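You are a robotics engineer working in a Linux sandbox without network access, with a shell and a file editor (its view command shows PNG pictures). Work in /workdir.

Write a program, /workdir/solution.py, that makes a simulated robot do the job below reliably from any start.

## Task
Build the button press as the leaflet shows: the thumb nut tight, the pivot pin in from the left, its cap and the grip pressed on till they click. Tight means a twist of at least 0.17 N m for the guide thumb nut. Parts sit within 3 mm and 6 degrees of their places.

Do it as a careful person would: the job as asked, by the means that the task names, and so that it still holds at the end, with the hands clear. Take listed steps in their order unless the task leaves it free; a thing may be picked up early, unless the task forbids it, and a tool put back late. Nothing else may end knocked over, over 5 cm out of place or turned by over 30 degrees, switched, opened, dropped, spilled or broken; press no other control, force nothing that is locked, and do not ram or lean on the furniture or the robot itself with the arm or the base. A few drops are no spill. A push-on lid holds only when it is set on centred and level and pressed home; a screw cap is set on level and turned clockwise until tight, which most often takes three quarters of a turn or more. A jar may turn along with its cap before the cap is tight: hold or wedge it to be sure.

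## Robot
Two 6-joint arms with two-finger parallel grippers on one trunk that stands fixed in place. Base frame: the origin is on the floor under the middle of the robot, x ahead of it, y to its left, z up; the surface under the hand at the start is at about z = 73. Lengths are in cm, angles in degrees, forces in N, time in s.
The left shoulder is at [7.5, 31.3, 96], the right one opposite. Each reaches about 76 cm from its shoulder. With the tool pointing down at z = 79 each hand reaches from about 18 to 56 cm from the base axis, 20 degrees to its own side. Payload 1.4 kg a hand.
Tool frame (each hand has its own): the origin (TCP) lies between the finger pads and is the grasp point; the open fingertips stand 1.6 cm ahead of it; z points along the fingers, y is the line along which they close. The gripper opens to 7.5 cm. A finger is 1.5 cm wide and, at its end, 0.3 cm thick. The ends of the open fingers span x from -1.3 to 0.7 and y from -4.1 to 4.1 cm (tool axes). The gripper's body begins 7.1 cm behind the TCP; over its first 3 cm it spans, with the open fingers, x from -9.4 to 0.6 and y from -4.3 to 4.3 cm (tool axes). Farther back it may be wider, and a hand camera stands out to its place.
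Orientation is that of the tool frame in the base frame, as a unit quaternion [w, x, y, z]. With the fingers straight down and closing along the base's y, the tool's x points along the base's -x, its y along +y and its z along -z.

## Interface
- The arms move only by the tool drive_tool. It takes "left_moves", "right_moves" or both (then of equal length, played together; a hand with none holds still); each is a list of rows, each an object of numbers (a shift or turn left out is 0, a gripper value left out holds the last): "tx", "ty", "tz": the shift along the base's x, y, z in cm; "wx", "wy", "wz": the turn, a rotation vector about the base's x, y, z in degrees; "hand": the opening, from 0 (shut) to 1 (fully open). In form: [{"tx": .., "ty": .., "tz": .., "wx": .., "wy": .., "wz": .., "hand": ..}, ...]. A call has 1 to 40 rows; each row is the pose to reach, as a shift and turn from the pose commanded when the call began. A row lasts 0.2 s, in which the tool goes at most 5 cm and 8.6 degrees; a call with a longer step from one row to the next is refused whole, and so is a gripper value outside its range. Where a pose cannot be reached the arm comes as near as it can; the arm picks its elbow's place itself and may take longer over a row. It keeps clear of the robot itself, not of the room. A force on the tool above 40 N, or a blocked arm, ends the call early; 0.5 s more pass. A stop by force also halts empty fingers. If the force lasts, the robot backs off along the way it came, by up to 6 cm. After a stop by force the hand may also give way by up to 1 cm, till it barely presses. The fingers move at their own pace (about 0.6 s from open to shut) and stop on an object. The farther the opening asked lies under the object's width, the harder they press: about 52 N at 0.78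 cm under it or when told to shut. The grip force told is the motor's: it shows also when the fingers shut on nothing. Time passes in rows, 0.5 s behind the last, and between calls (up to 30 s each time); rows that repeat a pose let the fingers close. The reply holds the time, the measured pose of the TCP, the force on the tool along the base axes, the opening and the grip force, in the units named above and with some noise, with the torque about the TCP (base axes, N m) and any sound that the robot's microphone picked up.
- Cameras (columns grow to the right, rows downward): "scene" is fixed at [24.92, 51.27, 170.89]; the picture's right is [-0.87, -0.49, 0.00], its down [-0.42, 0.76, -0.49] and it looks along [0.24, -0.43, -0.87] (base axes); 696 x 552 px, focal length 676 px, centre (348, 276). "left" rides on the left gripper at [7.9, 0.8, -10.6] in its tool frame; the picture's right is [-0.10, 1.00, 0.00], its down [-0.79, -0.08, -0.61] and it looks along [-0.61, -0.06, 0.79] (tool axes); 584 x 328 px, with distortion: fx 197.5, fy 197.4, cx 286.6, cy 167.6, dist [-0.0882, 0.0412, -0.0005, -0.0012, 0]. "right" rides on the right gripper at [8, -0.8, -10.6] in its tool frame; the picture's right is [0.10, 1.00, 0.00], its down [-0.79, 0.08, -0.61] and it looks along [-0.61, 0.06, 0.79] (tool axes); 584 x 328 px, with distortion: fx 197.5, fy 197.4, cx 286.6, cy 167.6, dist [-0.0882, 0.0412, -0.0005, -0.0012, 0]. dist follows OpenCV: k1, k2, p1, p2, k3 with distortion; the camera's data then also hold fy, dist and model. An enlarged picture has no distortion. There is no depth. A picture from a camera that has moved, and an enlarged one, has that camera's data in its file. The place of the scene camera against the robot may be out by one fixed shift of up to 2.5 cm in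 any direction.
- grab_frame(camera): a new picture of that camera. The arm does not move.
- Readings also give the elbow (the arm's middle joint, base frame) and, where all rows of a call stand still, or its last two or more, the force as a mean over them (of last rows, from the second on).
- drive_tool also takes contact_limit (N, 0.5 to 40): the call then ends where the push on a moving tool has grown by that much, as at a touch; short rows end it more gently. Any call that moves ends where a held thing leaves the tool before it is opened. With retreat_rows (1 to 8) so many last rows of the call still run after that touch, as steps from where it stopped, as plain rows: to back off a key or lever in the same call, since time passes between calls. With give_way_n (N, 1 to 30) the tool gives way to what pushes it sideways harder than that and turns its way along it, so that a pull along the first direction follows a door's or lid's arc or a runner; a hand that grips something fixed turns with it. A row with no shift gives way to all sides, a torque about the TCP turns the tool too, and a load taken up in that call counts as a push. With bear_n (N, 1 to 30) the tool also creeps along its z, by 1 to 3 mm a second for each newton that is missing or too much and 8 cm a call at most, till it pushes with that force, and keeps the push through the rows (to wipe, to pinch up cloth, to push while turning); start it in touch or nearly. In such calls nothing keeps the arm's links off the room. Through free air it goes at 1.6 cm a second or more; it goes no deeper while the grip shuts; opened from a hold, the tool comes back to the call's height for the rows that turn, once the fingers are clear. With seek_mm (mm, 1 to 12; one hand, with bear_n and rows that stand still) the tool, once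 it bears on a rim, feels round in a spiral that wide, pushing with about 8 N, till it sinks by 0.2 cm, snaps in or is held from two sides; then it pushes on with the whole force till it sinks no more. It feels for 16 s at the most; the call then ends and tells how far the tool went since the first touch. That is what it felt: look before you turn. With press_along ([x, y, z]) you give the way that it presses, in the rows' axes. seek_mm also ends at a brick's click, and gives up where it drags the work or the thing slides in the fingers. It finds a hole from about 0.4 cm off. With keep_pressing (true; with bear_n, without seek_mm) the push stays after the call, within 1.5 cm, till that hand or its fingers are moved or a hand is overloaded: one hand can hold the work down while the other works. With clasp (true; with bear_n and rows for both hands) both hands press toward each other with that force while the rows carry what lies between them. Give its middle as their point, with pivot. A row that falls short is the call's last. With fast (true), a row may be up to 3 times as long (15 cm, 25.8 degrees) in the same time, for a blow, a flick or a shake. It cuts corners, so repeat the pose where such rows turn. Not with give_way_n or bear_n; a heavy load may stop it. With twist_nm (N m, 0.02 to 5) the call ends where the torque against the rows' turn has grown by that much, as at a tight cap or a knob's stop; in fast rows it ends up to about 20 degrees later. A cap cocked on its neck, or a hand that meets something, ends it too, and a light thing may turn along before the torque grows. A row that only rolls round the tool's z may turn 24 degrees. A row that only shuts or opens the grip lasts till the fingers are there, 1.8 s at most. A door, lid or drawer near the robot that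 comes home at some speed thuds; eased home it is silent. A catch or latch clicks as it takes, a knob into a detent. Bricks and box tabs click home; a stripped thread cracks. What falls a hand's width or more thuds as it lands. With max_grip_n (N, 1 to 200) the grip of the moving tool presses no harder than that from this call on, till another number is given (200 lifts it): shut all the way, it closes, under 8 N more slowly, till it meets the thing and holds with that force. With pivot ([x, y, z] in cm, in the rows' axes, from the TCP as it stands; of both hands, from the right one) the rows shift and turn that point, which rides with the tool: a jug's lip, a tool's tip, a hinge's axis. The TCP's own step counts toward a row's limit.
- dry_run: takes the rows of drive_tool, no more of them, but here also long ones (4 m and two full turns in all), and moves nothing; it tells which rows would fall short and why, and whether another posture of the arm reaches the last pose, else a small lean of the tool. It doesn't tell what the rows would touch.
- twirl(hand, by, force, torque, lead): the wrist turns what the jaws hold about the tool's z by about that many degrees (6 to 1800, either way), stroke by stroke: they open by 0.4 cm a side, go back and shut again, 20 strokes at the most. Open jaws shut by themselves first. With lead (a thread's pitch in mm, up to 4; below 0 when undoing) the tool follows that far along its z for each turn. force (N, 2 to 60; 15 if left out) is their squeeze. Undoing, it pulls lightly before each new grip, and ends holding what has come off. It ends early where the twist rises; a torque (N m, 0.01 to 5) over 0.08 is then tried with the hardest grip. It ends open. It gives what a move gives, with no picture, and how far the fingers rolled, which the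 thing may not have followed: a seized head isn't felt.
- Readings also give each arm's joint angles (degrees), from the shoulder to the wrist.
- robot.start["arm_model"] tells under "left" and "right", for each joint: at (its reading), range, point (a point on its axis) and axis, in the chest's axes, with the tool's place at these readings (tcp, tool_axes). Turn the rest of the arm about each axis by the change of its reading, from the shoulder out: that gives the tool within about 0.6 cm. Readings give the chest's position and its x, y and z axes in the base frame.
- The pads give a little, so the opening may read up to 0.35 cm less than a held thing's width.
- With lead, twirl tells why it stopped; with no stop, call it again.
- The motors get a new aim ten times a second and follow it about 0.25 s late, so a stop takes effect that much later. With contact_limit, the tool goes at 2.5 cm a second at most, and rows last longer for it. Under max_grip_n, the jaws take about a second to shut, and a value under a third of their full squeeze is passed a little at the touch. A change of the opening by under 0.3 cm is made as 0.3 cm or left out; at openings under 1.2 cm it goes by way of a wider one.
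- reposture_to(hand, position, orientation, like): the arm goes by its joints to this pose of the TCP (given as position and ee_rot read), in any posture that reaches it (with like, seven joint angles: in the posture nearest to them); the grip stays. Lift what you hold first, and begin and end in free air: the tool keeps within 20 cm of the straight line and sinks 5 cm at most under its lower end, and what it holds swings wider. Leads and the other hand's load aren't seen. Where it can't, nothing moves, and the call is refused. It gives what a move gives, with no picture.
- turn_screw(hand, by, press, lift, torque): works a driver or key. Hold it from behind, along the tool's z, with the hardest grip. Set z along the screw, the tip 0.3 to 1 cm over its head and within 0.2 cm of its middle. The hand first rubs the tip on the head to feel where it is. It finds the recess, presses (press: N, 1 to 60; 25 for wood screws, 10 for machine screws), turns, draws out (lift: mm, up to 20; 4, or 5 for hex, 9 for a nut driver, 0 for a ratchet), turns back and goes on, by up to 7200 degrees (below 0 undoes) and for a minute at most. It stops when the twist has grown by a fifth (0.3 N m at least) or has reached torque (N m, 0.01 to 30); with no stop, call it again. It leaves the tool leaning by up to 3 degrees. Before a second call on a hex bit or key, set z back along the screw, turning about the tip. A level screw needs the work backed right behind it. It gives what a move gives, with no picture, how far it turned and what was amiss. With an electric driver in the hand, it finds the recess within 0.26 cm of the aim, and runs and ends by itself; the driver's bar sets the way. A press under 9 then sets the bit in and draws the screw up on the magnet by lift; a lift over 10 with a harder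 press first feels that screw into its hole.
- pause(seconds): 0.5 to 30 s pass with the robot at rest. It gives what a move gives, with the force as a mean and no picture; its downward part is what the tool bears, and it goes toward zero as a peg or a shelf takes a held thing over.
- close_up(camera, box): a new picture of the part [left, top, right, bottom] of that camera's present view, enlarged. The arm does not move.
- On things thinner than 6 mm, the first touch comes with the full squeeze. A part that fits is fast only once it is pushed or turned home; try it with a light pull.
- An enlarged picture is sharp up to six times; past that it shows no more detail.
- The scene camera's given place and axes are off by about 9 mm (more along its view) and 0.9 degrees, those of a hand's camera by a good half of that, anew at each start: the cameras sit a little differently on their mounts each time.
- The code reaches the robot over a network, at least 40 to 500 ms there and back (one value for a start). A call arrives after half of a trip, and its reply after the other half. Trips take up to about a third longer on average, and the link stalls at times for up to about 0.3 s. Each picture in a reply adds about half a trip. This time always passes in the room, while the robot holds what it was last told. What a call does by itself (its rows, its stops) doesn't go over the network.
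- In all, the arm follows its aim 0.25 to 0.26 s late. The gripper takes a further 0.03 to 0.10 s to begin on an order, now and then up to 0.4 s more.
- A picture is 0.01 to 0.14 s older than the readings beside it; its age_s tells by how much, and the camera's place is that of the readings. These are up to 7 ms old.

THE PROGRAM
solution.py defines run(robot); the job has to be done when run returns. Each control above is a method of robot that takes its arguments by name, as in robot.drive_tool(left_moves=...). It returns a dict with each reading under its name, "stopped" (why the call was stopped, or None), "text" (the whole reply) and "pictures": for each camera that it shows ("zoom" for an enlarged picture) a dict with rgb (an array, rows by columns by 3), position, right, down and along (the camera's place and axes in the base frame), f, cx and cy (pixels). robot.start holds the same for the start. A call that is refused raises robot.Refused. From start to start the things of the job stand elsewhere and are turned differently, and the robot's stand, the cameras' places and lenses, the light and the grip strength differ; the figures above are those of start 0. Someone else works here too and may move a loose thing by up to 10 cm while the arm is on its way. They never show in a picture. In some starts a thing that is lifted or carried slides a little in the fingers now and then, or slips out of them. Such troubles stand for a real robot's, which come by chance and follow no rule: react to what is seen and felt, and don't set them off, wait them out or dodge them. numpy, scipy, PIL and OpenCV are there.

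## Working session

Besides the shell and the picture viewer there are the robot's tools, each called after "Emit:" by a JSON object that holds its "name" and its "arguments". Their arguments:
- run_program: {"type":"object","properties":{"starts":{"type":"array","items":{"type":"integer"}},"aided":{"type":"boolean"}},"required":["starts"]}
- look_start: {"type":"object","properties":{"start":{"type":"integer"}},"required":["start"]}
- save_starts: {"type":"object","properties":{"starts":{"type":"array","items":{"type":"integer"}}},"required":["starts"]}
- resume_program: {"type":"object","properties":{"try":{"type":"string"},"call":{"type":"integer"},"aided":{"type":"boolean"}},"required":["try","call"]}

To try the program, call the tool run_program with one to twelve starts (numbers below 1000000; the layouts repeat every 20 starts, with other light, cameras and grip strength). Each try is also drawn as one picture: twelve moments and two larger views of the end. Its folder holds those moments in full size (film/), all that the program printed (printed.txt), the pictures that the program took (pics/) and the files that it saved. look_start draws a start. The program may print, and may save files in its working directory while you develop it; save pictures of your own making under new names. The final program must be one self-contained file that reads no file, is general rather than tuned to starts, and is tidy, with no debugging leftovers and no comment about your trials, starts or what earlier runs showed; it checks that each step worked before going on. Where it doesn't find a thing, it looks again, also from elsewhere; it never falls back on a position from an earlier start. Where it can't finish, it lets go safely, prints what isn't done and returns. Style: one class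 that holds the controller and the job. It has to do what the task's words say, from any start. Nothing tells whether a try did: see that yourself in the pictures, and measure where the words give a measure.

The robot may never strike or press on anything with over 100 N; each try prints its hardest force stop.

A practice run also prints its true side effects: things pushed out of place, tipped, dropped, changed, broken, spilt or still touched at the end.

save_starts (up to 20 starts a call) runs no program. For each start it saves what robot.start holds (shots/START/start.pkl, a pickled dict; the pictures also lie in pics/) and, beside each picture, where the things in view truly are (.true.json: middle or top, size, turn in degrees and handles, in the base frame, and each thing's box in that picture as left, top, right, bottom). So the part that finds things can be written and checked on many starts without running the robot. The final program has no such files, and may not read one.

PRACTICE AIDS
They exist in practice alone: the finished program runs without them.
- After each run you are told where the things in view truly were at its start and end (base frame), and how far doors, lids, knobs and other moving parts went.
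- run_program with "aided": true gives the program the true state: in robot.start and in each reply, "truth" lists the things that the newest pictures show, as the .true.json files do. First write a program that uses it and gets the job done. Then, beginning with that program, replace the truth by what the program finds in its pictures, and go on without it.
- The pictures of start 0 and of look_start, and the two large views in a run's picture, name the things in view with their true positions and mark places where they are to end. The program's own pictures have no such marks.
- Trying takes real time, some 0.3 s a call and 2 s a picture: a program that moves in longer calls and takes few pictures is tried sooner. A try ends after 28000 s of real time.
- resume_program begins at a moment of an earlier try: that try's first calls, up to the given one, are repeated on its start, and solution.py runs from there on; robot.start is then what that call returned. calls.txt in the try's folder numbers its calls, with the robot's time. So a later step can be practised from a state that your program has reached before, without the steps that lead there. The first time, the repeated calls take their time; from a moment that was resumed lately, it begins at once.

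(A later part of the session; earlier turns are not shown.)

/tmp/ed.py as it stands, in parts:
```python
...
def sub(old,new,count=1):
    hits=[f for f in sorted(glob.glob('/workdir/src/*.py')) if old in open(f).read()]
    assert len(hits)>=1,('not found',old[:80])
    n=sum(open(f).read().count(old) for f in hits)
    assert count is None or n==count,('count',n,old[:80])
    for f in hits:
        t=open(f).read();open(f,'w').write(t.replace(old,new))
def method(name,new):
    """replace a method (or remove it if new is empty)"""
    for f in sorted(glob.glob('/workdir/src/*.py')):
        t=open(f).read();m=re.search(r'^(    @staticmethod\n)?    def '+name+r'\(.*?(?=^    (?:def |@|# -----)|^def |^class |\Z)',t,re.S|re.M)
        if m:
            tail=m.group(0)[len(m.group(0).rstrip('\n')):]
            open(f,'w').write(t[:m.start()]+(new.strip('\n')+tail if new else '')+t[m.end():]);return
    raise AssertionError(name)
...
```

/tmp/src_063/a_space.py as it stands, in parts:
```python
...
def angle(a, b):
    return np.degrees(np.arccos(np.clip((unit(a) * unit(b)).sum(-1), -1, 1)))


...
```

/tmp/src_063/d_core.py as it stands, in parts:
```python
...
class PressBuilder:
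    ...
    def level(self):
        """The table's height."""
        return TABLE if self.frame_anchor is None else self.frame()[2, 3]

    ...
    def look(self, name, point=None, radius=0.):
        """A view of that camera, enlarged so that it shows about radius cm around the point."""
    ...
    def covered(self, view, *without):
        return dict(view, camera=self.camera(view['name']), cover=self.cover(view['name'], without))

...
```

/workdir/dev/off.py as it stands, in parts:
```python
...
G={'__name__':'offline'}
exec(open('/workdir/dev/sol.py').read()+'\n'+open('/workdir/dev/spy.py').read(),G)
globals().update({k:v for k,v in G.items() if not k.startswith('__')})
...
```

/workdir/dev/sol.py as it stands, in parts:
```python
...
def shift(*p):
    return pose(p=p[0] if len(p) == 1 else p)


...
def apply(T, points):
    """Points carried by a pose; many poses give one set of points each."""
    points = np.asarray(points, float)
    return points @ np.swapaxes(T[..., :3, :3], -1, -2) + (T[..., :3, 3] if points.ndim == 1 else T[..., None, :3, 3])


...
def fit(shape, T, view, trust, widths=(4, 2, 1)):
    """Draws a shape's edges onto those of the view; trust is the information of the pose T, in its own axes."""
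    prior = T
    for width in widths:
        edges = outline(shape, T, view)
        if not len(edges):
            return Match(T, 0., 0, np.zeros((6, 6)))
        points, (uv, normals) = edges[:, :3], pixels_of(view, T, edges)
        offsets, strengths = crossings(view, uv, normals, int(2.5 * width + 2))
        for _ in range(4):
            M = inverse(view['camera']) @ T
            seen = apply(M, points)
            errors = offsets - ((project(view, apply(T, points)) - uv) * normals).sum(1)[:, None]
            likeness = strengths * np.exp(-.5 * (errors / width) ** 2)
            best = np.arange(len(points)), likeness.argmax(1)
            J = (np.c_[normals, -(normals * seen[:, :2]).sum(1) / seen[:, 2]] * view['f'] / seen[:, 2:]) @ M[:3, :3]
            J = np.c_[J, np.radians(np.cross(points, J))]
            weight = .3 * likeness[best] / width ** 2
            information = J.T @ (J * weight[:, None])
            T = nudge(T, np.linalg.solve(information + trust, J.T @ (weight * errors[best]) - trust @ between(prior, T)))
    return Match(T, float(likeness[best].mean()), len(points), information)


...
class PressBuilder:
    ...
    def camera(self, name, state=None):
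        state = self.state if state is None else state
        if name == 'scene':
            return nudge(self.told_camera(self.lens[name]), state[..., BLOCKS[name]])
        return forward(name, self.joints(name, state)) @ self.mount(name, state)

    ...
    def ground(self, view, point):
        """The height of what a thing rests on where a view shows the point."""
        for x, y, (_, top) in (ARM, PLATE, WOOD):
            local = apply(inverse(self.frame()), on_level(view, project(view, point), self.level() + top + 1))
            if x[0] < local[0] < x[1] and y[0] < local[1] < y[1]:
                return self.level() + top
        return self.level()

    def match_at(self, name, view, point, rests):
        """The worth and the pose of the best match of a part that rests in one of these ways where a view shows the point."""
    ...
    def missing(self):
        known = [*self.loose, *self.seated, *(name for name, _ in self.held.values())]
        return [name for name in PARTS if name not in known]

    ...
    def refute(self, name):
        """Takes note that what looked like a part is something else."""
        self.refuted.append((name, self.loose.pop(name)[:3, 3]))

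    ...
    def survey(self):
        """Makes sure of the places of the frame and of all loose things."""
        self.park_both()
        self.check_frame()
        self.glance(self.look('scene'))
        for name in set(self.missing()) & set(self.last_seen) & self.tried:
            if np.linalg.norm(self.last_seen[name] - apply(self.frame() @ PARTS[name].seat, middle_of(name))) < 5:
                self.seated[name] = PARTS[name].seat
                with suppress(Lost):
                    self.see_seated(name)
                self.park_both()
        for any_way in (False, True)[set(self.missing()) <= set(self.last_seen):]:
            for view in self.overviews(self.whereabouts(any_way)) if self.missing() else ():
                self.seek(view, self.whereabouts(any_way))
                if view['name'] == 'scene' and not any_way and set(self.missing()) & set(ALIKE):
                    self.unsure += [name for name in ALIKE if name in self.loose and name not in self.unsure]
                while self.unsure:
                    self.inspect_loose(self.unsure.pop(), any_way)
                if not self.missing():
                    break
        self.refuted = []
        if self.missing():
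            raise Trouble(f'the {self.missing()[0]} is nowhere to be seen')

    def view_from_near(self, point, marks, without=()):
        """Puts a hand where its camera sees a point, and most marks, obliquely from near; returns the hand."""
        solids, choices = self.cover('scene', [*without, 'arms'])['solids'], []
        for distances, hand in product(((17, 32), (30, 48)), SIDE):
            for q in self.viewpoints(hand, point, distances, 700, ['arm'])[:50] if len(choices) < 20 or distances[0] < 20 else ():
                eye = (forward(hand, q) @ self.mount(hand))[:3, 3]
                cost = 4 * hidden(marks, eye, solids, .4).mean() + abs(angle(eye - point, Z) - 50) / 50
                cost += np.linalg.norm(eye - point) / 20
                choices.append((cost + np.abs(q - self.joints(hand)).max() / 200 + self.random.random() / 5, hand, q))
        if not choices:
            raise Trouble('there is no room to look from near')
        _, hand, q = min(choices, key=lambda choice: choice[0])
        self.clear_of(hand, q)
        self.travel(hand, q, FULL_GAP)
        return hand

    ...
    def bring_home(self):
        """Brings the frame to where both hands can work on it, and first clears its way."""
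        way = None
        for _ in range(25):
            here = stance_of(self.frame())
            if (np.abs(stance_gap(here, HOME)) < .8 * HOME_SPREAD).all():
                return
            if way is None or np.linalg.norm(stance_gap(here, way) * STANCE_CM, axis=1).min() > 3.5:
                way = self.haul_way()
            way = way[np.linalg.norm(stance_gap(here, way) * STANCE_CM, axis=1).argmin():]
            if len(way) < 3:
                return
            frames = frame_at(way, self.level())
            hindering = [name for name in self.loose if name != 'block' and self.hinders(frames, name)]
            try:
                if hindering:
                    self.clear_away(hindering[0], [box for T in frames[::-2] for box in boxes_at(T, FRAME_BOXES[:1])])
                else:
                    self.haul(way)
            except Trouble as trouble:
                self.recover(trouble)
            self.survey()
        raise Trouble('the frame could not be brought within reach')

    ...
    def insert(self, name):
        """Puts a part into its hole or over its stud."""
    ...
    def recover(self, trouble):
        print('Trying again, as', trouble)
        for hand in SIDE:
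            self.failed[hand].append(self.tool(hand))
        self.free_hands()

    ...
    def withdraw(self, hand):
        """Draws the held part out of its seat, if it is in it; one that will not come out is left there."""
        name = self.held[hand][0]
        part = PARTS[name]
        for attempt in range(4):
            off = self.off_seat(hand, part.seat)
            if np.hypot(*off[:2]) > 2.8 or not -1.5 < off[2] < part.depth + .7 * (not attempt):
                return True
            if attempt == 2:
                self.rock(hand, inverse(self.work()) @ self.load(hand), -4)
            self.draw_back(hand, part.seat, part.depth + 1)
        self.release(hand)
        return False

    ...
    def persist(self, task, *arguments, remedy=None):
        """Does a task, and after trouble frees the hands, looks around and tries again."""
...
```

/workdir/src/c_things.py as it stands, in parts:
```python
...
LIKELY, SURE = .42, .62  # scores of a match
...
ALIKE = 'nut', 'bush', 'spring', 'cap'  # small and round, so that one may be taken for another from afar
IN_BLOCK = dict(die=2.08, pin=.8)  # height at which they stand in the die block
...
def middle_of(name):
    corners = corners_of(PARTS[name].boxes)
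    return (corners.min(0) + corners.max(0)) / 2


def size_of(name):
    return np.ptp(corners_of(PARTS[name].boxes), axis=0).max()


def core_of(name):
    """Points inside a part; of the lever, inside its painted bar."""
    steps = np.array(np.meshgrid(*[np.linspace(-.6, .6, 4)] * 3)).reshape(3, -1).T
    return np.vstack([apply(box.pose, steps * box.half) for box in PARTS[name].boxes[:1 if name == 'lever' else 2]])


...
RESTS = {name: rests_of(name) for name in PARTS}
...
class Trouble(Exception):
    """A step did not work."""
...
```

```bash
cd /workdir; cat src/d_core.py
```

```text
# ---------------------------------------------------------------- the controller and the job

# What the pictures teach, in blocks of six numbers: each arm's joint offsets, backlash, passing play,
# camera mount and the place of its load, then the places of the scene camera, the frame and the part in focus.
BLOCKS = {name: slice(6 * i, 6 * i + 6) for i, name in enumerate(
    [f'{hand} {kind}' for hand in SIDE for kind in ('joints', 'backlash', 'play', 'mount', 'load')]
    + ['scene', 'frame', 'focus'])}
PLAY = .13
ARM_DOUBT = [1, 1, 1, 2.5, 2.5, 3] + [.1] * 6 + [PLAY] * 6 + [.4, .4, .4, .5, .5, .5] + [0] * 6
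FIRST_DOUBT = np.array(ARM_DOUBT * 2 + [1.5, 1.5, 2, 1, 1, 1] + [5, 5, .2, .1, .1, 10] + [0] * 6)
LOOSE = trust_of(1.5, 1.5, 1.5, 4, 4, 4)
FOLDED = -53., 133, 20, 0, 0  # all joints but the first of an arm that is out of the way
USUAL_LAG = np.array([[-.45, -.9, -.5, -.6, -.55, -.3], [.45, .7, .6, .5, .55, .3]])  # degrees, turning down and up


class PressBuilder:
    def __init__(self, robot):
        self.robot = robot
        self.state, self.spread = 0 * FIRST_DOUBT, np.diag(FIRST_DOUBT ** 2)
        self.read, self.gap, self.grip, self.heard = {}, {}, {}, ''
        self.flank = {hand: np.zeros(6) for hand in SIDE}
        self.note(robot.start)
        self.aim = {hand: forward(hand, q) for hand, q in self.read.items()}
        self.lag = {hand: USUAL_LAG.copy() for hand in SIDE}
        self.lens = robot.start['pictures']
        self.mounts = {hand: inverse(self.aim[hand]) @ self.told_camera(self.lens[hand]) for hand in SIDE}
        self.white = {name: np.median(lens['rgb'], (0, 1)) for name, lens in self.lens.items()}
        self.frame_anchor, self.front = None, 0.
        self.loose, self.last_seen = {}, {}
        self.seated, self.tried, self.fast, self.faint = {}, set(), set(), set()
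        self.held, self.focus = {}, None
        self.fixtures, self.unsure, self.refuted = [], [], []
        self.failed = {hand: [] for hand in SIDE}
        self.folded = {hand: self.out_of_sight(hand) for hand in SIDE}
        self.random = np.random.default_rng(0)

    # ------------------------------------------------------------ readings and estimates

    def note(self, reply):
        """Takes in the readings of a reply."""
        self.heard += ''.join(line for line in reply.get('text', '').splitlines() if line.startswith('heard'))
        for hand in SIDE:
            if hand + '_position' in reply:
                R = Rotation.from_quat(np.roll(reply[hand + '_ee_rot'], -1)).as_matrix()
                self.note_pose(hand, pose(R, reply[hand + '_position']))
                self.gap[hand], self.grip[hand] = reply[hand + '_finger_gap'], reply[hand + '_gripper_force']
        return reply

    def note_pose(self, hand, T):
        q = joints_for(hand, T)[0]
        kept = np.exp(-np.maximum(np.abs(q - self.read.get(hand, q)) - .08, 0) / 3)
        play = BLOCKS[hand + ' play']
        self.state[play] *= kept
        self.spread[play] *= kept[:, None]
        self.spread[:, play] *= kept
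        self.spread[play, play] += np.diag(PLAY ** 2 * (1 - kept ** 2))
        self.read[hand] = q

    @staticmethod
    def told_camera(picture):
        axes = np.array([picture['right'], picture['down'], picture['along']]).T
        return pose(Rotation.from_matrix(axes).as_matrix(), picture['position'])

    def note_flanks(self, hand):
        """Works out on which side of its backlash each joint's torque holds it."""
        q = self.read[hand]
        lead = joints_for(hand, self.aim[hand])[0] - q - self.lag[hand].mean(0)
        torque = STIFFNESS * np.radians(lead + give(hand, q, (-3.8, 0, -10), 7.5 * Z)) + [0, 5, 4, 0, 0, 0]
        self.flank[hand] = np.tanh(torque / .25)

    def offsets(self, hand):
        return self.state[BLOCKS[hand + ' joints']]

    def joints(self, hand, state=None):
        """The true joint angles."""
        state = self.state if state is None else state
        offsets, backlash, play = (state[..., BLOCKS[f'{hand} {kind}']] for kind in ('joints', 'backlash', 'play'))
        return self.read[hand] + offsets + play - (.2 + backlash) * self.flank[hand]

    def lead(self, hand):
        """By how much each joint's aim leads it."""
        return joints_for(hand, self.aim[hand])[0] + self.offsets(hand) - self.joints(hand)

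    def tool(self, hand):
        return forward(hand, self.joints(hand))

    def mount(self, hand, state=None):
        return nudge(self.mounts[hand], (self.state if state is None else state)[..., BLOCKS[hand + ' mount']])

    def camera(self, name, state=None):
        state = self.state if state is None else state
        if name == 'scene':
            return nudge(self.told_camera(self.lens[name]), state[..., BLOCKS[name]])
        return forward(name, self.joints(name, state)) @ self.mount(name, state)

    def frame(self, state=None):
        return nudge(self.frame_anchor, (self.state if state is None else state)[..., BLOCKS['frame']])

    def level(self):
        """The table's height."""
        return TABLE if self.frame_anchor is None else self.frame()[2, 3]

    def unsettle_frame(self, cm, degrees, guess=None):
        """Allows for the frame having slid or turned on the table."""
        block = BLOCKS['frame']
        if guess is not None:
            slid = between(self.frame(), guess)
            self.frame_anchor = self.frame() @ pose(turn(2, slid[5]), [slid[0], slid[1], 0])
            self.state[block] = 0
        self.spread[block, block] += np.diag([cm, cm, 0, 0, 0, degrees]) ** 2

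    def work(self, state=None):
        """The frame's pose, shifted as far as the part in focus is off its seat."""
        state = self.state if state is None else state
        seat = PARTS[self.focus].seat if self.focus else np.eye(4)
        return nudge(self.frame(state) @ seat, state[..., BLOCKS['focus']]) @ inverse(seat)

    def focus_on(self, name):
        """Has the pictures correct the place of that seated part from now on, or of none."""
        self.focus, block = name, BLOCKS['focus']
        self.state[block] = self.spread[block] = self.spread[:, block] = 0
        if name:
            self.state[block] = between(PARTS[name].seat, self.seated[name])
            self.unsettle_focus(1)

    def focus_kind(self):
        return 'pinned lever' if self.focus == 'lever' and 'pin' in self.fast else self.focus

    def unsettle_focus(self, share):
        if self.focus:
            self.spread[BLOCKS['focus'], BLOCKS['focus']] += np.diag(np.multiply(DRIFT[self.focus_kind()], share) ** 2)

    def learn(self, predict, seen, information, floor):
        """Kalman update from a pose seen by a camera; a pose that is too surprising is refused."""
        noise = np.linalg.inv(information + .01 * LOOSE) + floor
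        state, steps = self.state.copy(), .01 * np.r_[np.zeros((1, len(self.state))), np.eye(len(self.state))]
        for _ in range(3):
            errors = between(seen, predict(state + steps))
            J = (errors[1:] - errors[0]).T / .01
            surprise = J @ (state - self.state) - errors[0]
            weight = np.linalg.inv(J @ self.spread @ J.T + noise)
            gain = self.spread @ J.T @ weight
            state = self.state + gain @ surprise
        if surprise @ weight @ surprise > 45:
            return False
        rest = np.eye(len(state)) - gain @ J
        self.state, self.spread = state, rest @ self.spread @ rest.T + gain @ noise @ gain.T
        return True

    def learn_part(self, view, match, place, name):
        """Kalman update from the match of a small part; place tells its pose for a state."""
        measured = inverse(view['camera']) @ match.pose
        sight = inverse(measured)[:3, 3]
        floor = np.diag(np.r_[VAGUE.get(name, [.02] * 3), .3, .3, .3]) ** 2
        floor[:3, :3] += np.outer(sight, sight) * .013 ** 2
        floor[3:, 3:] += np.eye(3) - np.outer(unit(sight), unit(sight))
        return self.learn(lambda state: inverse(self.camera(view['name'], state)) @ place(state), measured,
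                          match.information, floor)

    def load(self, hand, state=None):
        """The pose of the part in a hand."""
        state = self.state if state is None else state
        return nudge(self.camera(hand, state) @ self.held[hand][1], state[..., BLOCKS[hand + ' load']])

    def in_hand(self, hand):
        """The held part's pose in tool axes."""
        return inverse(self.tool(hand)) @ self.load(hand)

    def slip(self, hand, cm, degrees):
        """Covariance of a slip of the held part between the fingers."""
        pinch, lever = np.array(PARTS[self.held[hand][0]].hold) + .7 * Z, np.eye(6)
        lever[:3, 3:] = np.radians(np.cross(pinch, np.eye(3))).T
        J = lever @ np.kron(np.eye(2), self.in_hand(hand)[:3, :3].T) * [cm, .25 * cm, cm, .35 * degrees, degrees, .35 * degrees]
        return J @ J.T

    def unsettle_load(self, hand, cm, degrees):
        block = BLOCKS[hand + ' load']
        self.spread[block, block] += self.slip(hand, cm, degrees)

    def note_load(self, hand, name, T):
        """Starts the estimate of a part that the fingers have closed on at T."""
        block, P = BLOCKS[hand + ' load'], inverse(self.tool(hand)) @ T
        self.held[hand] = name, inverse(self.mount(hand)) @ shift(-apply(P, PARTS[name].hold + .55 * Z) * Y) @ P
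        self.state[block] = self.spread[block] = self.spread[:, block] = 0
        self.unsettle_load(hand, .2, 1.5)

    def place_of(self, name):
        """Where a part is now."""
        for hand, (held, _) in self.held.items():
            if held == name:
                return self.load(hand)
        return self.frame() @ self.seated[name] if name in self.seated else self.loose[name]

    # ------------------------------------------------------------ pictures

    def look(self, name, point=None, radius=0.):
        """A view of that camera, enlarged so that it shows about radius cm around the point."""
        lens = self.lens[name]
        size = np.array(lens['rgb'].shape[1::-1])
        middle = half = size / 2
        if point is not None:
            seen = apply(inverse(self.camera(name)), point)
            seen[2] = max(seen[2], 3.)
            ray = seen[:2] / seen[2]
            k1, k2 = lens.get('dist', (0, 0))[:2]
            squared = min(ray @ ray, 2.)
            half = size / 2 * np.clip(2 * lens['f'] * radius / seen[2] / size[1], 1 / 6, 1)
            middle = [lens['cx'], lens['cy']] + lens['f'] * ray * (1 + k1 * squared + k2 * squared ** 2)
            middle = np.clip(middle, half, size - half)
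        box = [int(round(edge)) for edge in np.r_[middle - half, middle + half]]
        picture = self.note(self.robot.close_up(camera=name, box=box))['pictures']['zoom']
        if name in SIDE:
            self.note_pose(name, self.told_camera(picture) @ inverse(self.mounts[name]))
        view = dict(make_view(picture, self.camera(name)), name=name)
        if point is None:
            table = WORK_AREA[in_view(view, WORK_AREA)]
            table = table[~hidden(table, view['camera'][:3, 3], self.cover(name)['solids'], 1.)]
            if len(table) > 100:
                self.white[name] = np.median(view['rgb'][tuple(project(view, table).astype(int).T[::-1])], 0)
        return dict(view, white=self.white[name])

    def cover(self, camera, without=()):
        """What may hide things from a camera."""
        hands = [] if 'arms' in without else SIDE
        shapes = [moved(self.tool(hand), finger_shape(self.gap[hand])) for hand in hands]
        shapes += [shadow_of(self.arm_boxes(hand, shy=0)[1:]) for hand in hands if hand != camera]
        known = [*self.seated, *self.loose, *(name for name, _ in self.held.values())]
        shapes += [moved(self.place_of(name), PARTS[name].shape) for name in known if name not in without]
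        if 'frame' not in without and self.frame_anchor is not None:
            shapes.append(moved(self.frame(), FRAME_SHAPE))
        return join(*shapes)

    def covered(self, view, *without):
        return dict(view, camera=self.camera(view['name']), cover=self.cover(view['name'], without))

    def see_frame(self, view, reach=0., guess=None):
        """Corrects the estimates from the frame's edges in a view; reach is how far off they, or a guess, may be.

        Only a wide view, searched 2 cm or more, is believed when it says that the frame has moved."""
        name, T, view = view['name'], self.frame() if guess is None else guess, self.covered(view, 'frame')
        matches = [fit(FRAME_SHAPE, T, view, LOOSE, (7, 4, 2, 1)),
                   search(FRAME_SHAPE, [T], view, 1.2, trust_of(.5, .5, .5, .7, .7, .7), (0, 3, 14), cell=3, tries=2)]
        if reach or max(match.score for match in matches) < .4:
            eye = view['camera']
            rolled = [eye @ pose(turn(2, a), 2.3 * step * Z) @ inverse(eye) @ T
                      for a in (0, -2.5, 2.5, -5, 5) for step in np.arange(-(reach // 2), reach // 2 + 1)]
            matches.append(search(FRAME_SHAPE, rolled, view, max(reach, 1.2), LOOSE, (0, 3, 14), cell=3, tries=5))
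        match = max(matches, key=lambda match: match.score - .006 * np.linalg.norm(between(T, match.pose)[3:]))
        if match.score < .36 or match.count < 60:
            return False
        measured = inverse(view['camera']) @ match.pose
        for _ in range(2):
            if self.learn(lambda state: inverse(self.camera(name, state)) @ self.frame(state), measured,
                          match.information, np.diag([.01, .01, .01, .03, .03, .03]) ** 2):
                return True
            if match.score < .45 or reach < 2:
                break
            self.unsettle_frame(.7, 3)
        return False

    def look_at_frame(self, hand, point, radius, reach=0.):
        """Sees the frame around a point with a hand's camera, in a wider view if need be."""
        return self.see_frame(self.look(hand, point, radius), reach) or self.see_frame(self.look(hand, point, 20), 2.)

    def see_focus(self, camera, point, radius, reach=.5):
        """Corrects the place of the part in focus; tells whether it is there, or None if the camera can't see its place."""
        name = self.focus
        part, view = PARTS[name], self.covered(self.look(camera, point, radius), name)
        guesses = self.work() @ part.seat @ pose(turn(2, [0, -1.5, 1.5, -3, 3] if name == 'lever' else [0]))
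        if len(outline(part.shape, guesses[0], view)) < 40:
            return None
        match = search(part.shape, guesses, view, reach, trust_of(*DRIFT[name]), part.hold, tries=4 + len(guesses))
        seen = match.score > .36 and match.count > 25 and self.learn_part(
            view, match, lambda state: self.work(state) @ part.seat, self.focus_kind())
        self.seated[name] = nudge(part.seat, self.state[BLOCKS['focus']])
        return seen

    def see_fingers(self, hand):
        """Corrects the hand camera's mount from a view of the fingers."""
        view = self.look(hand, apply(self.tool(hand), (0, 0, -.5)), 3.6)
< truncated lines 281-436 >
...        way = [q for a, b in zip(way, way[1:]) for q in np.linspace(a, b, 4)[:3]] + [goal]
                way, margin = straightened(straightened(way[::-1])[::-1]), 3.
                return eased(way) if len(way) > 2 else way
        raise Trouble(f'no free way for the {hand} hand')

    def best_route(self, hand, *task):
        """A route; for a load, the best of a few."""
        routes = [self.route(hand, *task)]
        for _ in range(3 * (hand in self.held and len(routes[0]) > 2)):
            with suppress(Trouble):
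                routes.append(self.route(hand, *task))
        return min(routes, key=lambda corners: self.toil(hand, corners))

    # ------------------------------------------------------------ motion

    def drive(self, aims, gaps=None, **options):
        """Plays aims (for each hand, poses as the motors read them) and gaps as rows; tells whether all were played."""
        count = len(next(iter(aims.values())))
        paths, sources = {hand: [] for hand in aims}, []
        for i in range(count):
            steps = {hand: (paths[hand][-1] if i else self.aim[hand], aims[hand][i]) for hand in aims}
            sizes = np.array([np.linalg.norm(between(*step).reshape(2, 3), axis=1) for step in steps.values()])
            sources += [i] * (1 + int((sizes / [4.8, 8.3]).max()))
            for hand, step in steps.items():
                paths[hand] += list(blend(*step, sources.count(i)))
        for first in range(0, len(sources), 40):
            moves, chunk = {}, slice(first, first + 40)
            for hand, path in paths.items():
                rows, origin = np.array(path[chunk]), self.aim[hand]
                values = np.c_[rows[:, :3, 3] - origin[:3, 3], rotvec(rows[:, :3, :3] @ origin[:3, :3].T)]
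                if gaps and hand in gaps:
                    values = np.c_[values, np.clip(np.broadcast_to(gaps[hand], count)[sources[chunk]] / FULL_GAP, 0, 1)]
                moves[hand + '_moves'] = [dict(zip(('tx', 'ty', 'tz', 'wx', 'wy', 'wz', 'hand'), row)) for row in values.tolist()]
            try:
                reply = self.note(self.robot.drive_tool(**moves, **options))
            except self.robot.Refused as refusal:
                raise Trouble(f'a move was refused: {refusal}') from refusal
            short = reply['stopped'] or 'out of reach' in reply['text']
            for hand, path in paths.items():
                self.aim[hand] = path[chunk][-1]
                if short:
                    self.aim_here(hand, reply)
                self.note_flanks(hand)
            if 'blocked (' in str(short):
                raise Trouble('an arm has met something')
            if short:
                return False
        return True

    def aim_here(self, hand, reply):
        """Makes the pose that a reply tells of the commanded one, which is not known after a stop."""
        self.aim[hand] = forward(hand, self.read[hand])
        try:
            self.note(self.robot.reposture_to(hand=hand, position=reply[hand + '_position'], orientation=reply[hand + '_ee_rot'],
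                                              like=reply[hand + '_joint angles']))
        except self.robot.Refused:
            self.aim[hand] = forward(hand, self.read[hand] + self.lag[hand].mean(0))

    def burden(self, hand, q):
        """By how much the joints' aims must lead to bear the held part."""
        if hand not in self.held:
            return np.zeros(6)
        name = self.held[hand][0]
        return give(hand, q, apply(self.in_hand(hand), balance_of(name)), WEIGHT[name] * Z)

    def aims_for(self, hand, qs):
        """Joint aims that lead the joints through qs by as much as their friction and their load hold them back."""
        at = self.joints(hand) - self.offsets(hand)
        aim = at + self.lag[hand].mean(0)
        aims, ways = [], np.zeros(6)
        for q in qs - self.offsets(hand):
            going = np.abs(q - at) > .06
            ways = np.where(going, np.sign(q - at), ways)
            at = np.where(going, q, at)
            aim = np.where(going, at + np.where(ways > 0, self.lag[hand][1], self.lag[hand][0]), aim)
            aims.append(np.clip(aim + self.burden(hand, at), LOWEST, HIGHEST))
        return np.array(aims), ways

    def follow(self, hand, qs, gap=None, free=True, **options):
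        """Goes through joint angles, a row each; in free air it learns how far the joints lag."""
        before = self.joints(hand)
        aims, ways = self.aims_for(hand, qs)
        done = self.drive({hand: forward(hand, aims)}, None if gap is None else {hand: gap}, **options)
        if done and free:
            lag, lead = self.lag[hand], self.lead(hand) - self.burden(hand, self.joints(hand))
            for j in np.flatnonzero(ways):
                edge = int(ways[j] > 0)
                stuck = abs(self.joints(hand)[j] - before[j]) < .12 and len(qs) < 3
                change = np.clip(lead[j] - lag[edge, j], -.6, .6)
                lag[:, j] += change * np.where(np.arange(2) == edge, .5, 0 if stuck else .2)
                lag[1 - edge, j] = lag[edge, j] - ways[j] * np.clip(lag[1, j] - lag[0, j], .3, 3)
            np.clip(lag, -2.5, 2.5, lag)
        return done

    def paced(self, hand, corners, speed, boxes=()):
        """Rows along a way through joint angles, starting and ending gently, and slower near the boxes."""
        dense = np.vstack([np.linspace(a, b, 30) for a, b in zip(corners, corners[1:])])
        T = forward(hand, dense)
        steps = between(T[:-1], T[1:]).reshape(-1, 2, 3)
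        speed = speed * np.clip(self.room(hand, dense[1:], self.gap[hand], boxes, True)[1] / 5, .45, 1)
        length = np.r_[0, np.cumsum((np.linalg.norm(steps, axis=2) / [4.4, 7.6]).max(1) / speed + 1e-9)]
        count = int(np.ceil(length[-1] + 1.2))
        pace = np.minimum(np.minimum(np.arange(count) + 1, count - np.arange(count)) * .4, 1)
        marks = np.cumsum(pace) / pace.sum() * length[-1]
        return np.array([np.interp(marks, length, column) for column in dense.T]).T

    def travel(self, hand, goal, gap=None, without=()):
        """Goes to a posture around all obstacles, and sets the fingers' gap on the way."""
        boxes = self.obstacles(hand, without)
        self.lag[hand] = np.clip(self.lag[hand], USUAL_LAG - .5, USUAL_LAG + .5)
        for _ in range(3):
            out = self.way_out(hand, self.joints(hand), self.gap[hand], boxes)
            into = self.way_out(hand, goal, self.gap[hand] if gap is None else gap, boxes)[::-1]
            corners = self.best_route(hand, out[-1], into[0], max(self.gap[hand], gap or 0), boxes)
            first = self.paced(hand, out, .4) if len(out) > 1 else out[:0]
            rest = self.paced(hand, corners, .45 if hand in self.held else 1., boxes)
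            rest = np.r_[rest, self.paced(hand, into, .3)] if len(into) > 1 else rest
            if gap is None or not len(first):
                done = self.follow(hand, np.r_[first, rest], gap)
            else:
                done = self.follow(hand, first) and self.follow(hand, rest, gap)
            if done:
                return
            self.check_load(hand)
        raise Trouble(f'the {hand} hand was stopped on its way')

    def check_load(self, hand):
        if hand in self.held:
            name = self.held[hand][0]
            if self.gap[hand] < max(width_of(name, inverse(self.in_hand(hand))) - .7, .2):
                self.forget(name)
                raise Lost(f'the {name} slipped out of the {hand} hand')

    def slide(self, hand, T, step=.8, gap=None, free=True, **options):
        """Moves the tool straight to a pose."""
        here = self.tool(hand)
        size = np.linalg.norm(between(here, T).reshape(2, 3), axis=1) / [step, 4 * step]
        return self.follow(hand, joints_for(hand, blend(here, T, 1 + int(size.max())))[0], gap, free, **options)

    def correct(self, hand, T, point, axis, within):
        """One small step that takes a point of the tool to where the pose T has it; False if it is there already.

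        Joints stick below a fifth of a degree, so only those with more to do are moved."""
        weight = np.diag([1 / within] * 3 + [1 / .9] * 3)
        if axis is not None:
            weight[:3, :3] -= .6 * np.outer(axis, axis) / within
        q, here = self.joints(hand), self.tool(hand)
        error = weight @ np.r_[apply(T, point) - apply(here, point), rotvec(T[:3, :3] @ here[:3, :3].T)]
        J, choices = weight @ jacobian(hand, q, point), []
        for pattern in range(1, 64):
            used = (pattern >> np.arange(6)) & 1 > 0
            step = np.zeros(6)
            step[used] = np.linalg.lstsq(J[:, used], error, rcond=1e-3)[0]
            if np.abs(step[used]).min() > .17:
                choices.append((np.sum((error - J @ step) ** 2) + .13 ** 2 * np.sum(J[:, used] ** 2), step))
        if not choices or np.linalg.norm(error.reshape(2, 3), axis=1).max() < 1:
            return False
        self.follow(hand, q[None] + min(choices, key=lambda choice: choice[0])[1])
        return True

    def settle(self, hand, T, point=(0, 0, 0), axis=None, within=.06):
        """Corrects the tool till a point of it is where the pose T has it; along axis it may be further off."""
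        for slack in (1, 1, 1, 1.4, 1.8, 2.3, 3):
            if not self.correct(hand, T, point, axis, within * slack):
                break

    def push(self, hand, T, point, forces, torque=(0, 0, 0), **options):
        """Aims at the tool poses T while a point of the tool pushes with the forces, a row each."""
        return self.drive({hand: self.pushing(hand, T, point, forces, torque)}, **options)

    def pushing(self, hand, T, point, forces, torque=(0, 0, 0)):
        qs = np.broadcast_to(joints_for(hand, T)[0], (len(forces), 6))
        leads = [give(hand, q, point, *load) for q, *load in zip(qs, forces, np.broadcast_to(torque, (len(qs), 3)))]
        return forward(hand, np.clip(self.aims_for(hand, qs)[0] + leads, LOWEST, HIGHEST))

    def trace(self, hand, T, P, keys):
        """Moves the pose P, which rides with the tool, by keys of: rows, shift and turn from T, and force, in the axes of T."""
        keys = np.array([np.r_[0, between(T, self.tool(hand) @ P), 0, 0, 0], *keys], float)
        marks = np.cumsum(keys[:, 0])
        rows = np.array([np.interp(np.arange(1, marks[-1] + 1), marks, column) for column in keys.T[1:]]).T
        self.push(hand, nudge(T, rows[:, :6]) @ inverse(P), P[:3, 3], rows[:, 6:] @ T[:3, :3].T)

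    def set_gap(self, hand, gap, **options):
        self.drive({hand: self.aim[hand][None]}, {hand: gap}, **options)

    def gripping(self, hand):
        return self.gap[hand] > .5 and self.grip[hand] > 5

    def out_of_sight(self, hand):
        """The folded posture in which an arm hides the least from the scene camera."""
        points, eye = np.r_[WORK_AREA[::4] + Z, WORK_AREA[::8] + 20 * Z], self.camera('scene')[:3, 3]
        choices = [np.r_[swing * SIDE[hand], FOLDED] for swing in (55, 70, 85, 100)]
        shares = [hidden(points, eye, shadow_of(self.arm_boxes(hand, q, 0))['solids'], .5).mean() for q in choices]
        return choices[np.argmin(shares + .02 * np.arange(4))]

    def park(self, hand):
        """Folds an arm away to its side, and the other one first if that is in its way."""
        other = OTHER[hand]
        blocked = self.room(hand, self.folded[hand], self.gap[hand], self.arm_boxes(other))[1] < 2 and not self.gripping(other)
        for arm in [other] * int(blocked) + [hand]:
            if np.abs(self.joints(arm) - self.folded[arm]).max() > 8:
                self.travel(arm, self.folded[arm])

    def park_both(self):
        """Folds both arms away, as far as they get."""
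        for hand in [*SIDE] * 2:
            with suppress(Trouble):
                self.park(hand)

    # ------------------------------------------------------------ viewpoints

    def viewpoints(self, hand, point, distances, count=400, without=()):
        """Postures in free air from which the hand's camera looks at a point."""
        draw = self.random.uniform
        R = tool_axes(heading(point - arm_base(hand)) + draw(-70, 70, count), draw(-5, 75, count), draw(-90, 90, count))
        eye = (pose(R) @ self.mount(hand))[:, :3]
        sight = unit(eye[..., 2] - .25 * eye[..., 1])
        q, spare = self.reach(hand, pose(R, point - sight * draw(*distances, (count, 1)) - eye[..., 3]))
        q = q[spare > 5]
        return q[self.room(hand, q, self.gap[hand], self.obstacles(hand, without) + self.unknown(), True)[1] > 3]

    def calibrate(self, hand, count=5):
        """Learns an arm's errors from views of its fingers and of the frame."""
        centre = apply(self.frame(), (0, 4, 13))
        choices = self.viewpoints(hand, centre, (23, 32), 900)
        choices = choices[forward(hand, choices)[:, 2, 3] > TABLE + 19]
        taken, good, mounted = [], 0, False
        while good < count:
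            if len(taken) > good + 3 or not len(choices):
                raise Trouble(f'the {hand} camera does not see the frame')
            near = np.abs(choices - self.joints(hand)).max(1)
            novel = np.min([np.linalg.norm((choices - q) * [2, 1, 1, 1, 1.3, .8], axis=1) for q in taken], 0) if taken else 0
            taken.append(choices[np.argmax(novel - .5 * near)])
            self.travel(hand, taken[-1], 5.)
            mounted = mounted or self.see_fingers(hand)
            good += self.see_frame(self.look(hand, centre, 13), 5. if good < 2 else 0.)

    def watch(self, hand, goal, point, marks, anew):
        """Puts the free hand where its camera sees a point and some marks near it across this hand's line of sight.

        It keeps clear of this arm, also when that has gone on to the goal posture."""
        helper, arm = OTHER[hand], self.arm_boxes(hand) + self.arm_boxes(hand, goal)
        solids, line = self.cover(helper, [self.held[hand][0], self.focus])['solids'], point - self.camera(hand)[:3, 3]
        last = point - self.camera(helper)[:3, 3]

        def worth(q):
            eye = (forward(helper, q) @ self.mount(helper))[:3, 3]
            seen = 1 - hidden(marks, eye, solids).mean() - .5 * (anew and angle(point - eye, last) < 25)
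            return 3 * seen + np.sin(np.radians(angle(point - eye, line))) - np.linalg.norm(point - eye) / 30

        here = apply(inverse(self.camera(helper)), point)
        if (np.abs(here[:2] / here[2] + [0, .3]).max() < .4 and here[2] > 0 and worth(self.joints(helper)) > 2.9
                and self.room(helper, self.joints(helper), self.gap[helper], arm)[1] > 3):
            return
        choices = self.viewpoints(helper, point, (16, 27), 700)
        choices = choices[self.room(helper, choices, self.gap[helper], arm, True)[1] > 3.5][:60]
        for q in sorted(choices, key=lambda q: np.abs(q - self.joints(helper)).max() / 300 - worth(q))[:1]:
            self.travel(helper, q, 6.)
```

```bash
cd /workdir; cp -r src /tmp/src_063b; python - <<'E'
import sys
sys.path.insert(0,'/workdir/dev')
from ed import *
sub("""            if x[0] < local[0] < x[1] and y[0] < local[1] < y[1]:
""","""            if x[0] < local[0] < x[1] and y[0] < local[1] < y[1] and view['camera'][2, 3] > self.level() + top + 1:
""")
sub("""                self.recover(trouble)
            self.survey()
        raise Trouble('the frame could not be brought within reach')""","""                self.recover(trouble)
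            self.persist(self.survey)
        raise Trouble('the frame could not be brought within reach')""")
method('inspect_loose','''
    def match_from_near(self, name, any_way):
        """The worth, pose and name of what a near view shows at a part's place: itself or a missing one of like size."""
        T = self.loose[name]
        point = apply(T, middle_of(name))
        hand = self.view_from_near(point, apply(T, core_of(name))[::3], [name])
        view = self.covered(self.look(hand, point, 3.5 + .6 * size_of(name)), name)
        ground = shift(0, 0, self.ground(view, point))
        rests = {other: list(ground @ RESTS[other][:None if any_way else 1]) for other in ALIKE
                 if other in self.missing() and name in ALIKE}
        as_found = [shift(point * [-1, -1, 0]) @ T] * (not any_way or name in IN_BLOCK)
        rests[name] = as_found + list(ground @ RESTS[name]) * any_way
        return max(((*self.match_at(other, view, point, rests[other]), other) for other in rests), key=lambda found: found[0])

    def inspect_loose(self, name, any_way):
        """Makes sure from near that a part is there and which way up it lies; an unclear view is followed by another."""
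        try:
            worth, seen, best = self.match_from_near(name, any_way)
            if .5 * LIKELY < worth < LIKELY:
                worth, seen, best = self.match_from_near(name, any_way)
        except Trouble:
            return self.refute(name)
        if worth < LIKELY or best != name:
            self.refute(name)
        if worth > LIKELY:
            self.loose[best] = seen
''')
E
sed -n 281,436p src/d_core.py
```

```text
        guesses = [shift(view['camera'][:3, 2] * depth) @ self.tool(hand) for depth in (0, -.6, .6)]
        match = search(finger_edges(self.gap[hand]), guesses, view, 1.2, trust_of(.5, .5, .5, .6, .6, .6), (0, 0, 0), cell=4)
        measured, floor = inverse(view['camera']) @ match.pose, np.diag([.03, .02, .03, .15, .15, .15]) ** 2
        return match.score > .6 and self.learn(lambda state: inverse(self.mount(hand, state)), measured, match.information, floor)

    # ------------------------------------------------------------ free room

    def arm_boxes(self, hand, q=None, shy=1.):
        """Boxes around an arm; shy adds the room that the robot itself keeps around its links."""
        q = self.joints(hand) if q is None else q
        side, wide = SIDE[hand], self.gap[hand] / 2
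        boxes = [box_of((-2.5, .7), (-wide - .8, wide + .8), (-1.4, 1.6)), box_of((-6, .7), (-wide - 2, wide + 2), (-4, -1.4)),
                 box_of((-9.4, .7), (-max(4.3, wide + 3.3), max(4.3, wide + 3.3)), (-10.1, -4)), post(3.4, (-21, -10), -4.4),
                 box_of((7.3, 10.1), (.8 * side - 1.4, .8 * side + 1.4), (-13.1, -10.3)), box_of((-1, 8), (-1, 1), (-13, -11.8))]
        knots = arm_balls(hand, q)[[0, 5, 6, 11, 12, 13]]
        knots[5] += (.45 * shy - .2) * (knots[5] - knots[4])
        radii = np.array([4.5, 6, 5.3, 3.6, 3.6]) + shy * np.array([1.5, 1.5, 1.5, .9, .9])
        return boxes_at(forward(hand, q), boxes) + [bar(*link) for link in zip(knots, knots[1:], radii)]

    def obstacles(self, hand, without=()):
        """Boxes around all that this hand must not touch."""
        boxes = [box_of((0, 120), (-120, 120), (50, self.level())), *TRUNK, *self.fixtures]
        if 'frame' not in without and self.frame_anchor is not None:
            boxes += boxes_at(self.frame(), FRAME_BOXES)
        if 'arm' not in without:
            boxes += self.arm_boxes(OTHER[hand])
        for name in [*self.seated, *self.loose]:
            if name not in without:
                boxes += boxes_at(self.place_of(name), PARTS[name].boxes)
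        return boxes

    def unknown(self):
        """The room that things not yet found may take."""
        return [box_of((0, 120), (-120, 120), (50, self.level() + TALLEST))] if self.missing() else []

    def load_balls(self, hand):
        """Balls along the part that a hand holds."""
        if hand not in self.held:
            return np.zeros((0, 5))
        rows = []
        for box in boxes_at(self.in_hand(hand), PARTS[self.held[hand][0]].boxes):
            radius = box.half.min()
            spans = [np.linspace(radius - half, half - radius, 1 + int(2 * half / max(radius, 1)) * (half > radius))
                     for half in box.half]
            rows += [(*p, radius, .3) for p in apply(box.pose, np.stack(np.meshgrid(*spans), -1).reshape(-1, 3))]
        return np.array(rows)

    def room(self, hand, q, gap, boxes, loaded=False):
        """Spare room at joint angles: as a share of what is ample for close work, and in cm."""
        balls = hand_balls(hand, gap)
        camera = len(balls) - 1
        if loaded:
            balls = np.r_[balls, self.load_balls(hand)]
        links, points = arm_balls(hand, q), apply(forward(hand, q), balls[:, :3])
        spare = distance(np.concatenate([points, links[..., 3:, :]], -2), boxes) - np.r_[balls[:, 3], [LINK_RADIUS] * 11]
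        share = (spare / np.r_[balls[:, 4], [1.5] * 11]).min(-1)
        to_forearm = np.linalg.norm(links[..., 6:12, :] - points[..., camera, None, :], axis=-1).min(-1) - 6
        upper = links[..., 5:6, :] - links[..., :1, :]
        points = points - links[..., :1, :]
        points -= upper * np.clip((points * upper).sum(-1, keepdims=True) / UPPER_ARM ** 2, 0, 1)
        to_upper_arm = (np.linalg.norm(points, axis=-1) - balls[:, 3]).min(-1) - LINK_RADIUS
        to_axis = ((links[..., 12, :] - arm_base(hand)) * turn(2, q[..., 0])[..., 0]).sum(-1) - 5  # there the arm would flip
        inward = np.minimum(to_upper_arm, to_axis)
        return np.min([share, to_forearm, inward / 1.5], 0), np.min([spare.min(-1), 7 * to_forearm, inward], 0)

    def spare_angle(self, hand, q):
        q = q - self.offsets(hand)
        return np.minimum(np.minimum(q - LOWEST, HIGHEST - q).min(-1), (q[..., 2] - ELBOW_BEND - 18) / 2)

    def reach(self, hand, T):
        """Joint angles for true tool poses, and the degrees that are spare."""
        q, spare = joints_for(hand, T)
        return q, np.where(spare < -10, spare, self.spare_angle(hand, q))

    def way_out(self, hand, q, gap, boxes):
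        """A short straight way from close work to free air."""
        T = forward(hand, q)
        share, cm = self.room(hand, q, gap, boxes, True)
        if cm > 2:
            return q[None]
        back = -T[:3, 2]
        flat = unit(back * [1, 1, 0])
        ways = unit([back, Z, back + Z, flat + .3 * Z, flat, back + .6 * T[:3, 0], back - .6 * T[:3, 0], -X + .3 * Z, -X + Z])
        qs, spare = self.reach(hand, shift(ways[:, None] * np.arange(15)[:, None]) @ T)
        shares, cms = self.room(hand, qs, gap, boxes, True)
        good = np.minimum.accumulate(np.minimum(spare - min(1, spare[0, 0]), shares - min(.1, share - .2)), 1) >= 0
        worth = np.where(good, np.minimum(cms, 2.2) + np.minimum.accumulate(np.minimum(shares, 1), 1) - .03 * np.arange(15), -99)
        way, steps = np.unravel_index(worth.argmax(), worth.shape)
        return qs[way, :steps + 1]

    def toil(self, hand, corners):
        """The length of a way; with a load it counts for more the higher that is, and the nearer the table's edge."""
        tools = forward(hand, np.concatenate(np.linspace(corners[:-1], corners[1:], 7, axis=1)))
        steps = np.linalg.norm(between(tools[:-1], tools[1:]) * np.repeat([1, .4], 3), axis=1)
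        x, _, z = (tools[:-1, :3, 3] + tools[1:, :3, 3]).T / 2
        return steps @ (.2 + (hand in self.held) * (z - TABLE) / np.maximum(x - TABLE_FRONT + 3, 2))

    def route(self, hand, start, goal, gap, boxes):
        """Corners of a way through free air between two postures, found by trees that grow from both ends."""
        ends = np.array([start, goal])
        worlds = [(world, self.room(hand, ends, gap, world, True)[1]) for world in (boxes, self.unknown()) if world]
        margin, ceiling = 3., forward(hand, ends)[:, 2, 3].max() + 3

        def inland(qs):
            """How far a load is from where it could fall off the table, or far."""
            x, y, z = forward(hand, qs)[:, :3, 3].T
            return np.c_[x - TABLE_FRONT - 3, 50 - np.abs(y), ceiling - z] * (hand in self.held)

        def advance(a, b):
            """The farthest posture on the straight way from a to b up to which there is room."""
            qs = np.linspace(a, b, 3 + int(np.abs((b - a) * SWEEP).sum() / 3.5))
            for first in range(1, len(qs), 12):
                part = qs[first:first + 12]
                gain = margin ** 2 / 120 * np.abs(part[:, None] - ends).max(2) - .25
                free = np.all([self.room(hand, part, gap, world, True)[1] > np.minimum(margin, (at_ends + gain).min(1))
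                               for world, at_ends in worlds], 0) & (inland(part) > np.minimum(inland(ends).min(0), 0) - 1).all(1)
                if not free.all():
                    return qs[max(first + free.argmin() - 2, 0)]
            return b

        def straightened(way):
            for last in range(len(way) - 1, 0, -1):
                if last == 1 or advance(way[0], way[last]) is way[last]:
                    return way[:1] + straightened(way[last:])
            return way

        def eased(way):
            for _ in range(250 if hand in self.held else 50):
                i = self.random.integers(1, len(way) - 1)
                before, corner, after = way[i - 1:i + 2]
                moved_to = corner + self.random.random() ** 2 * (before + after - 2 * corner) / 2 + 4 * self.random.normal(size=6)
                better = self.toil(hand, [before, moved_to, after]) < self.toil(hand, [before, corner, after])
                if (better and self.spare_angle(hand, moved_to) > 3
                        and advance(before, moved_to) is moved_to and advance(moved_to, after) is after):
                    way[i] = moved_to
            return way

        if advance(start, goal) is goal:
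            return [start, goal]
        trees = [[start]], [[goal]]
        for attempt in range(700):
            margin, width, ceiling = max(3 - attempt / 200, 1.2), min(12 + attempt / 4, 45), ceiling + .06
            via = start + self.random.random() * (goal - start) + width * (self.random.normal(size=6) - [0, .5, 0, 0, 0, 0])
            via, ways = np.clip(via, *ROAMING), []
            for tree in trees[::(-1) ** attempt]:
                way = min(tree, key=lambda way: np.sum(((way[-1] - via) * SWEEP) ** 2))
                reached = advance(way[-1], via)
                if reached is not via and np.abs(reached - way[-1]).max() < 2:
                    break
                tree.append(way + [reached])
                ways.append(tree[-1])
                via = reached
            if len(ways) == 2 and ways[0][-1] is ways[1][-1]:
                out, back = ways[::(-1) ** attempt]
                way = straightened(out + back[-2::-1])
                way = [q for a, b in zip(way, way[1:]) for q in np.linspace(a, b, 4)[:3]] + [goal]
```

```bash
cd /workdir; python - <<'E'
import sys
sys.path.insert(0,'/workdir/dev')
from ed import *
sub('''    def view_from_near(self, point, marks, without=()):
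        """Puts a hand where its camera sees a point, and most marks, obliquely from near; returns the hand."""''',
'''    def view_from_near(self, point, marks, without, anew):
        """Puts a hand where its camera sees a point, and most marks, obliquely from near, and from elsewhere if anew."""''')
sub('''                cost += np.linalg.norm(eye - point) / 20
''','''                cost += np.linalg.norm(eye - point) / 20 + .6 * anew * (angle(eye - point, self.camera(hand)[:3, 3] - point) < 25)
''')
sub("def match_from_near(self, name, any_way):","def match_from_near(self, name, any_way, anew):")
sub("apply(T, core_of(name))[::3], [name])","apply(T, core_of(name))[::3], [name], anew)")
sub('''            worth, seen, best = self.match_from_near(name, any_way)
            if .5 * LIKELY < worth < LIKELY:
                worth, seen, best = self.match_from_near(name, any_way)
''','''            worth, seen, best = self.match_from_near(name, any_way, False)
            if .5 * LIKELY < worth < LIKELY:
                worth, seen, best = self.match_from_near(name, any_way, True)
''')
sub('''        for _ in range(4):
            hand = self.view_from_near(point, marks, [*self.seated])
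''','''        for attempt in range(4):
            hand = self.view_from_near(point, marks, [*self.seated], attempt > 0)
''')
E
grep -n "view_from_near" src/*.py; grep -n "robot's body" runs/06*/log.txt | cut -c1-330 | head -30; grep -n "TRUNK" -B1 -A6 src/a_space.py | head -40
```

```text
src/e_find.py:270:    def view_from_near(self, point, marks, without, anew):
src/e_find.py:290:        hand = self.view_from_near(point, apply(T, core_of(name))[::3], [name], anew)
src/h_job.py:245:            hand = self.view_from_near(point, marks, [*self.seated], attempt > 0)
runs/063_start216/log.txt:160:   ! #333 drive_tool None ["right hand out of reach, approached as far as the arm can: row 3 (row 3: the arm would meet the robot's body; short by 0.5 cm and 0.0 degrees)"]
runs/063_start216/log.txt:161:   ! #336 drive_tool None ["right hand out of reach, approached as far as the arm can: row 14 (row 14: the arm would meet the robot's body; short by 0.7 cm and 0.0 degrees)"]
runs/063_start216/log.txt:162:   ! #339 drive_tool None ["right hand out of reach, approached as far as the arm can: row 14 (row 14: the arm would meet the robot's body; short by 0.6 cm and 0.0 degrees)"]
229-
230:TRUNK = [box_of((-30, 16), (-44, 44), (50, 90.5)), post(3.5, (90, 170), -5), box_of((-18, 10), (-12, 12), (137, 170))]
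231-
232-
233-def boxes_at(T, boxes):
234-    return [b._replace(pose=T @ b.pose) for b in boxes]
235-
236-
```

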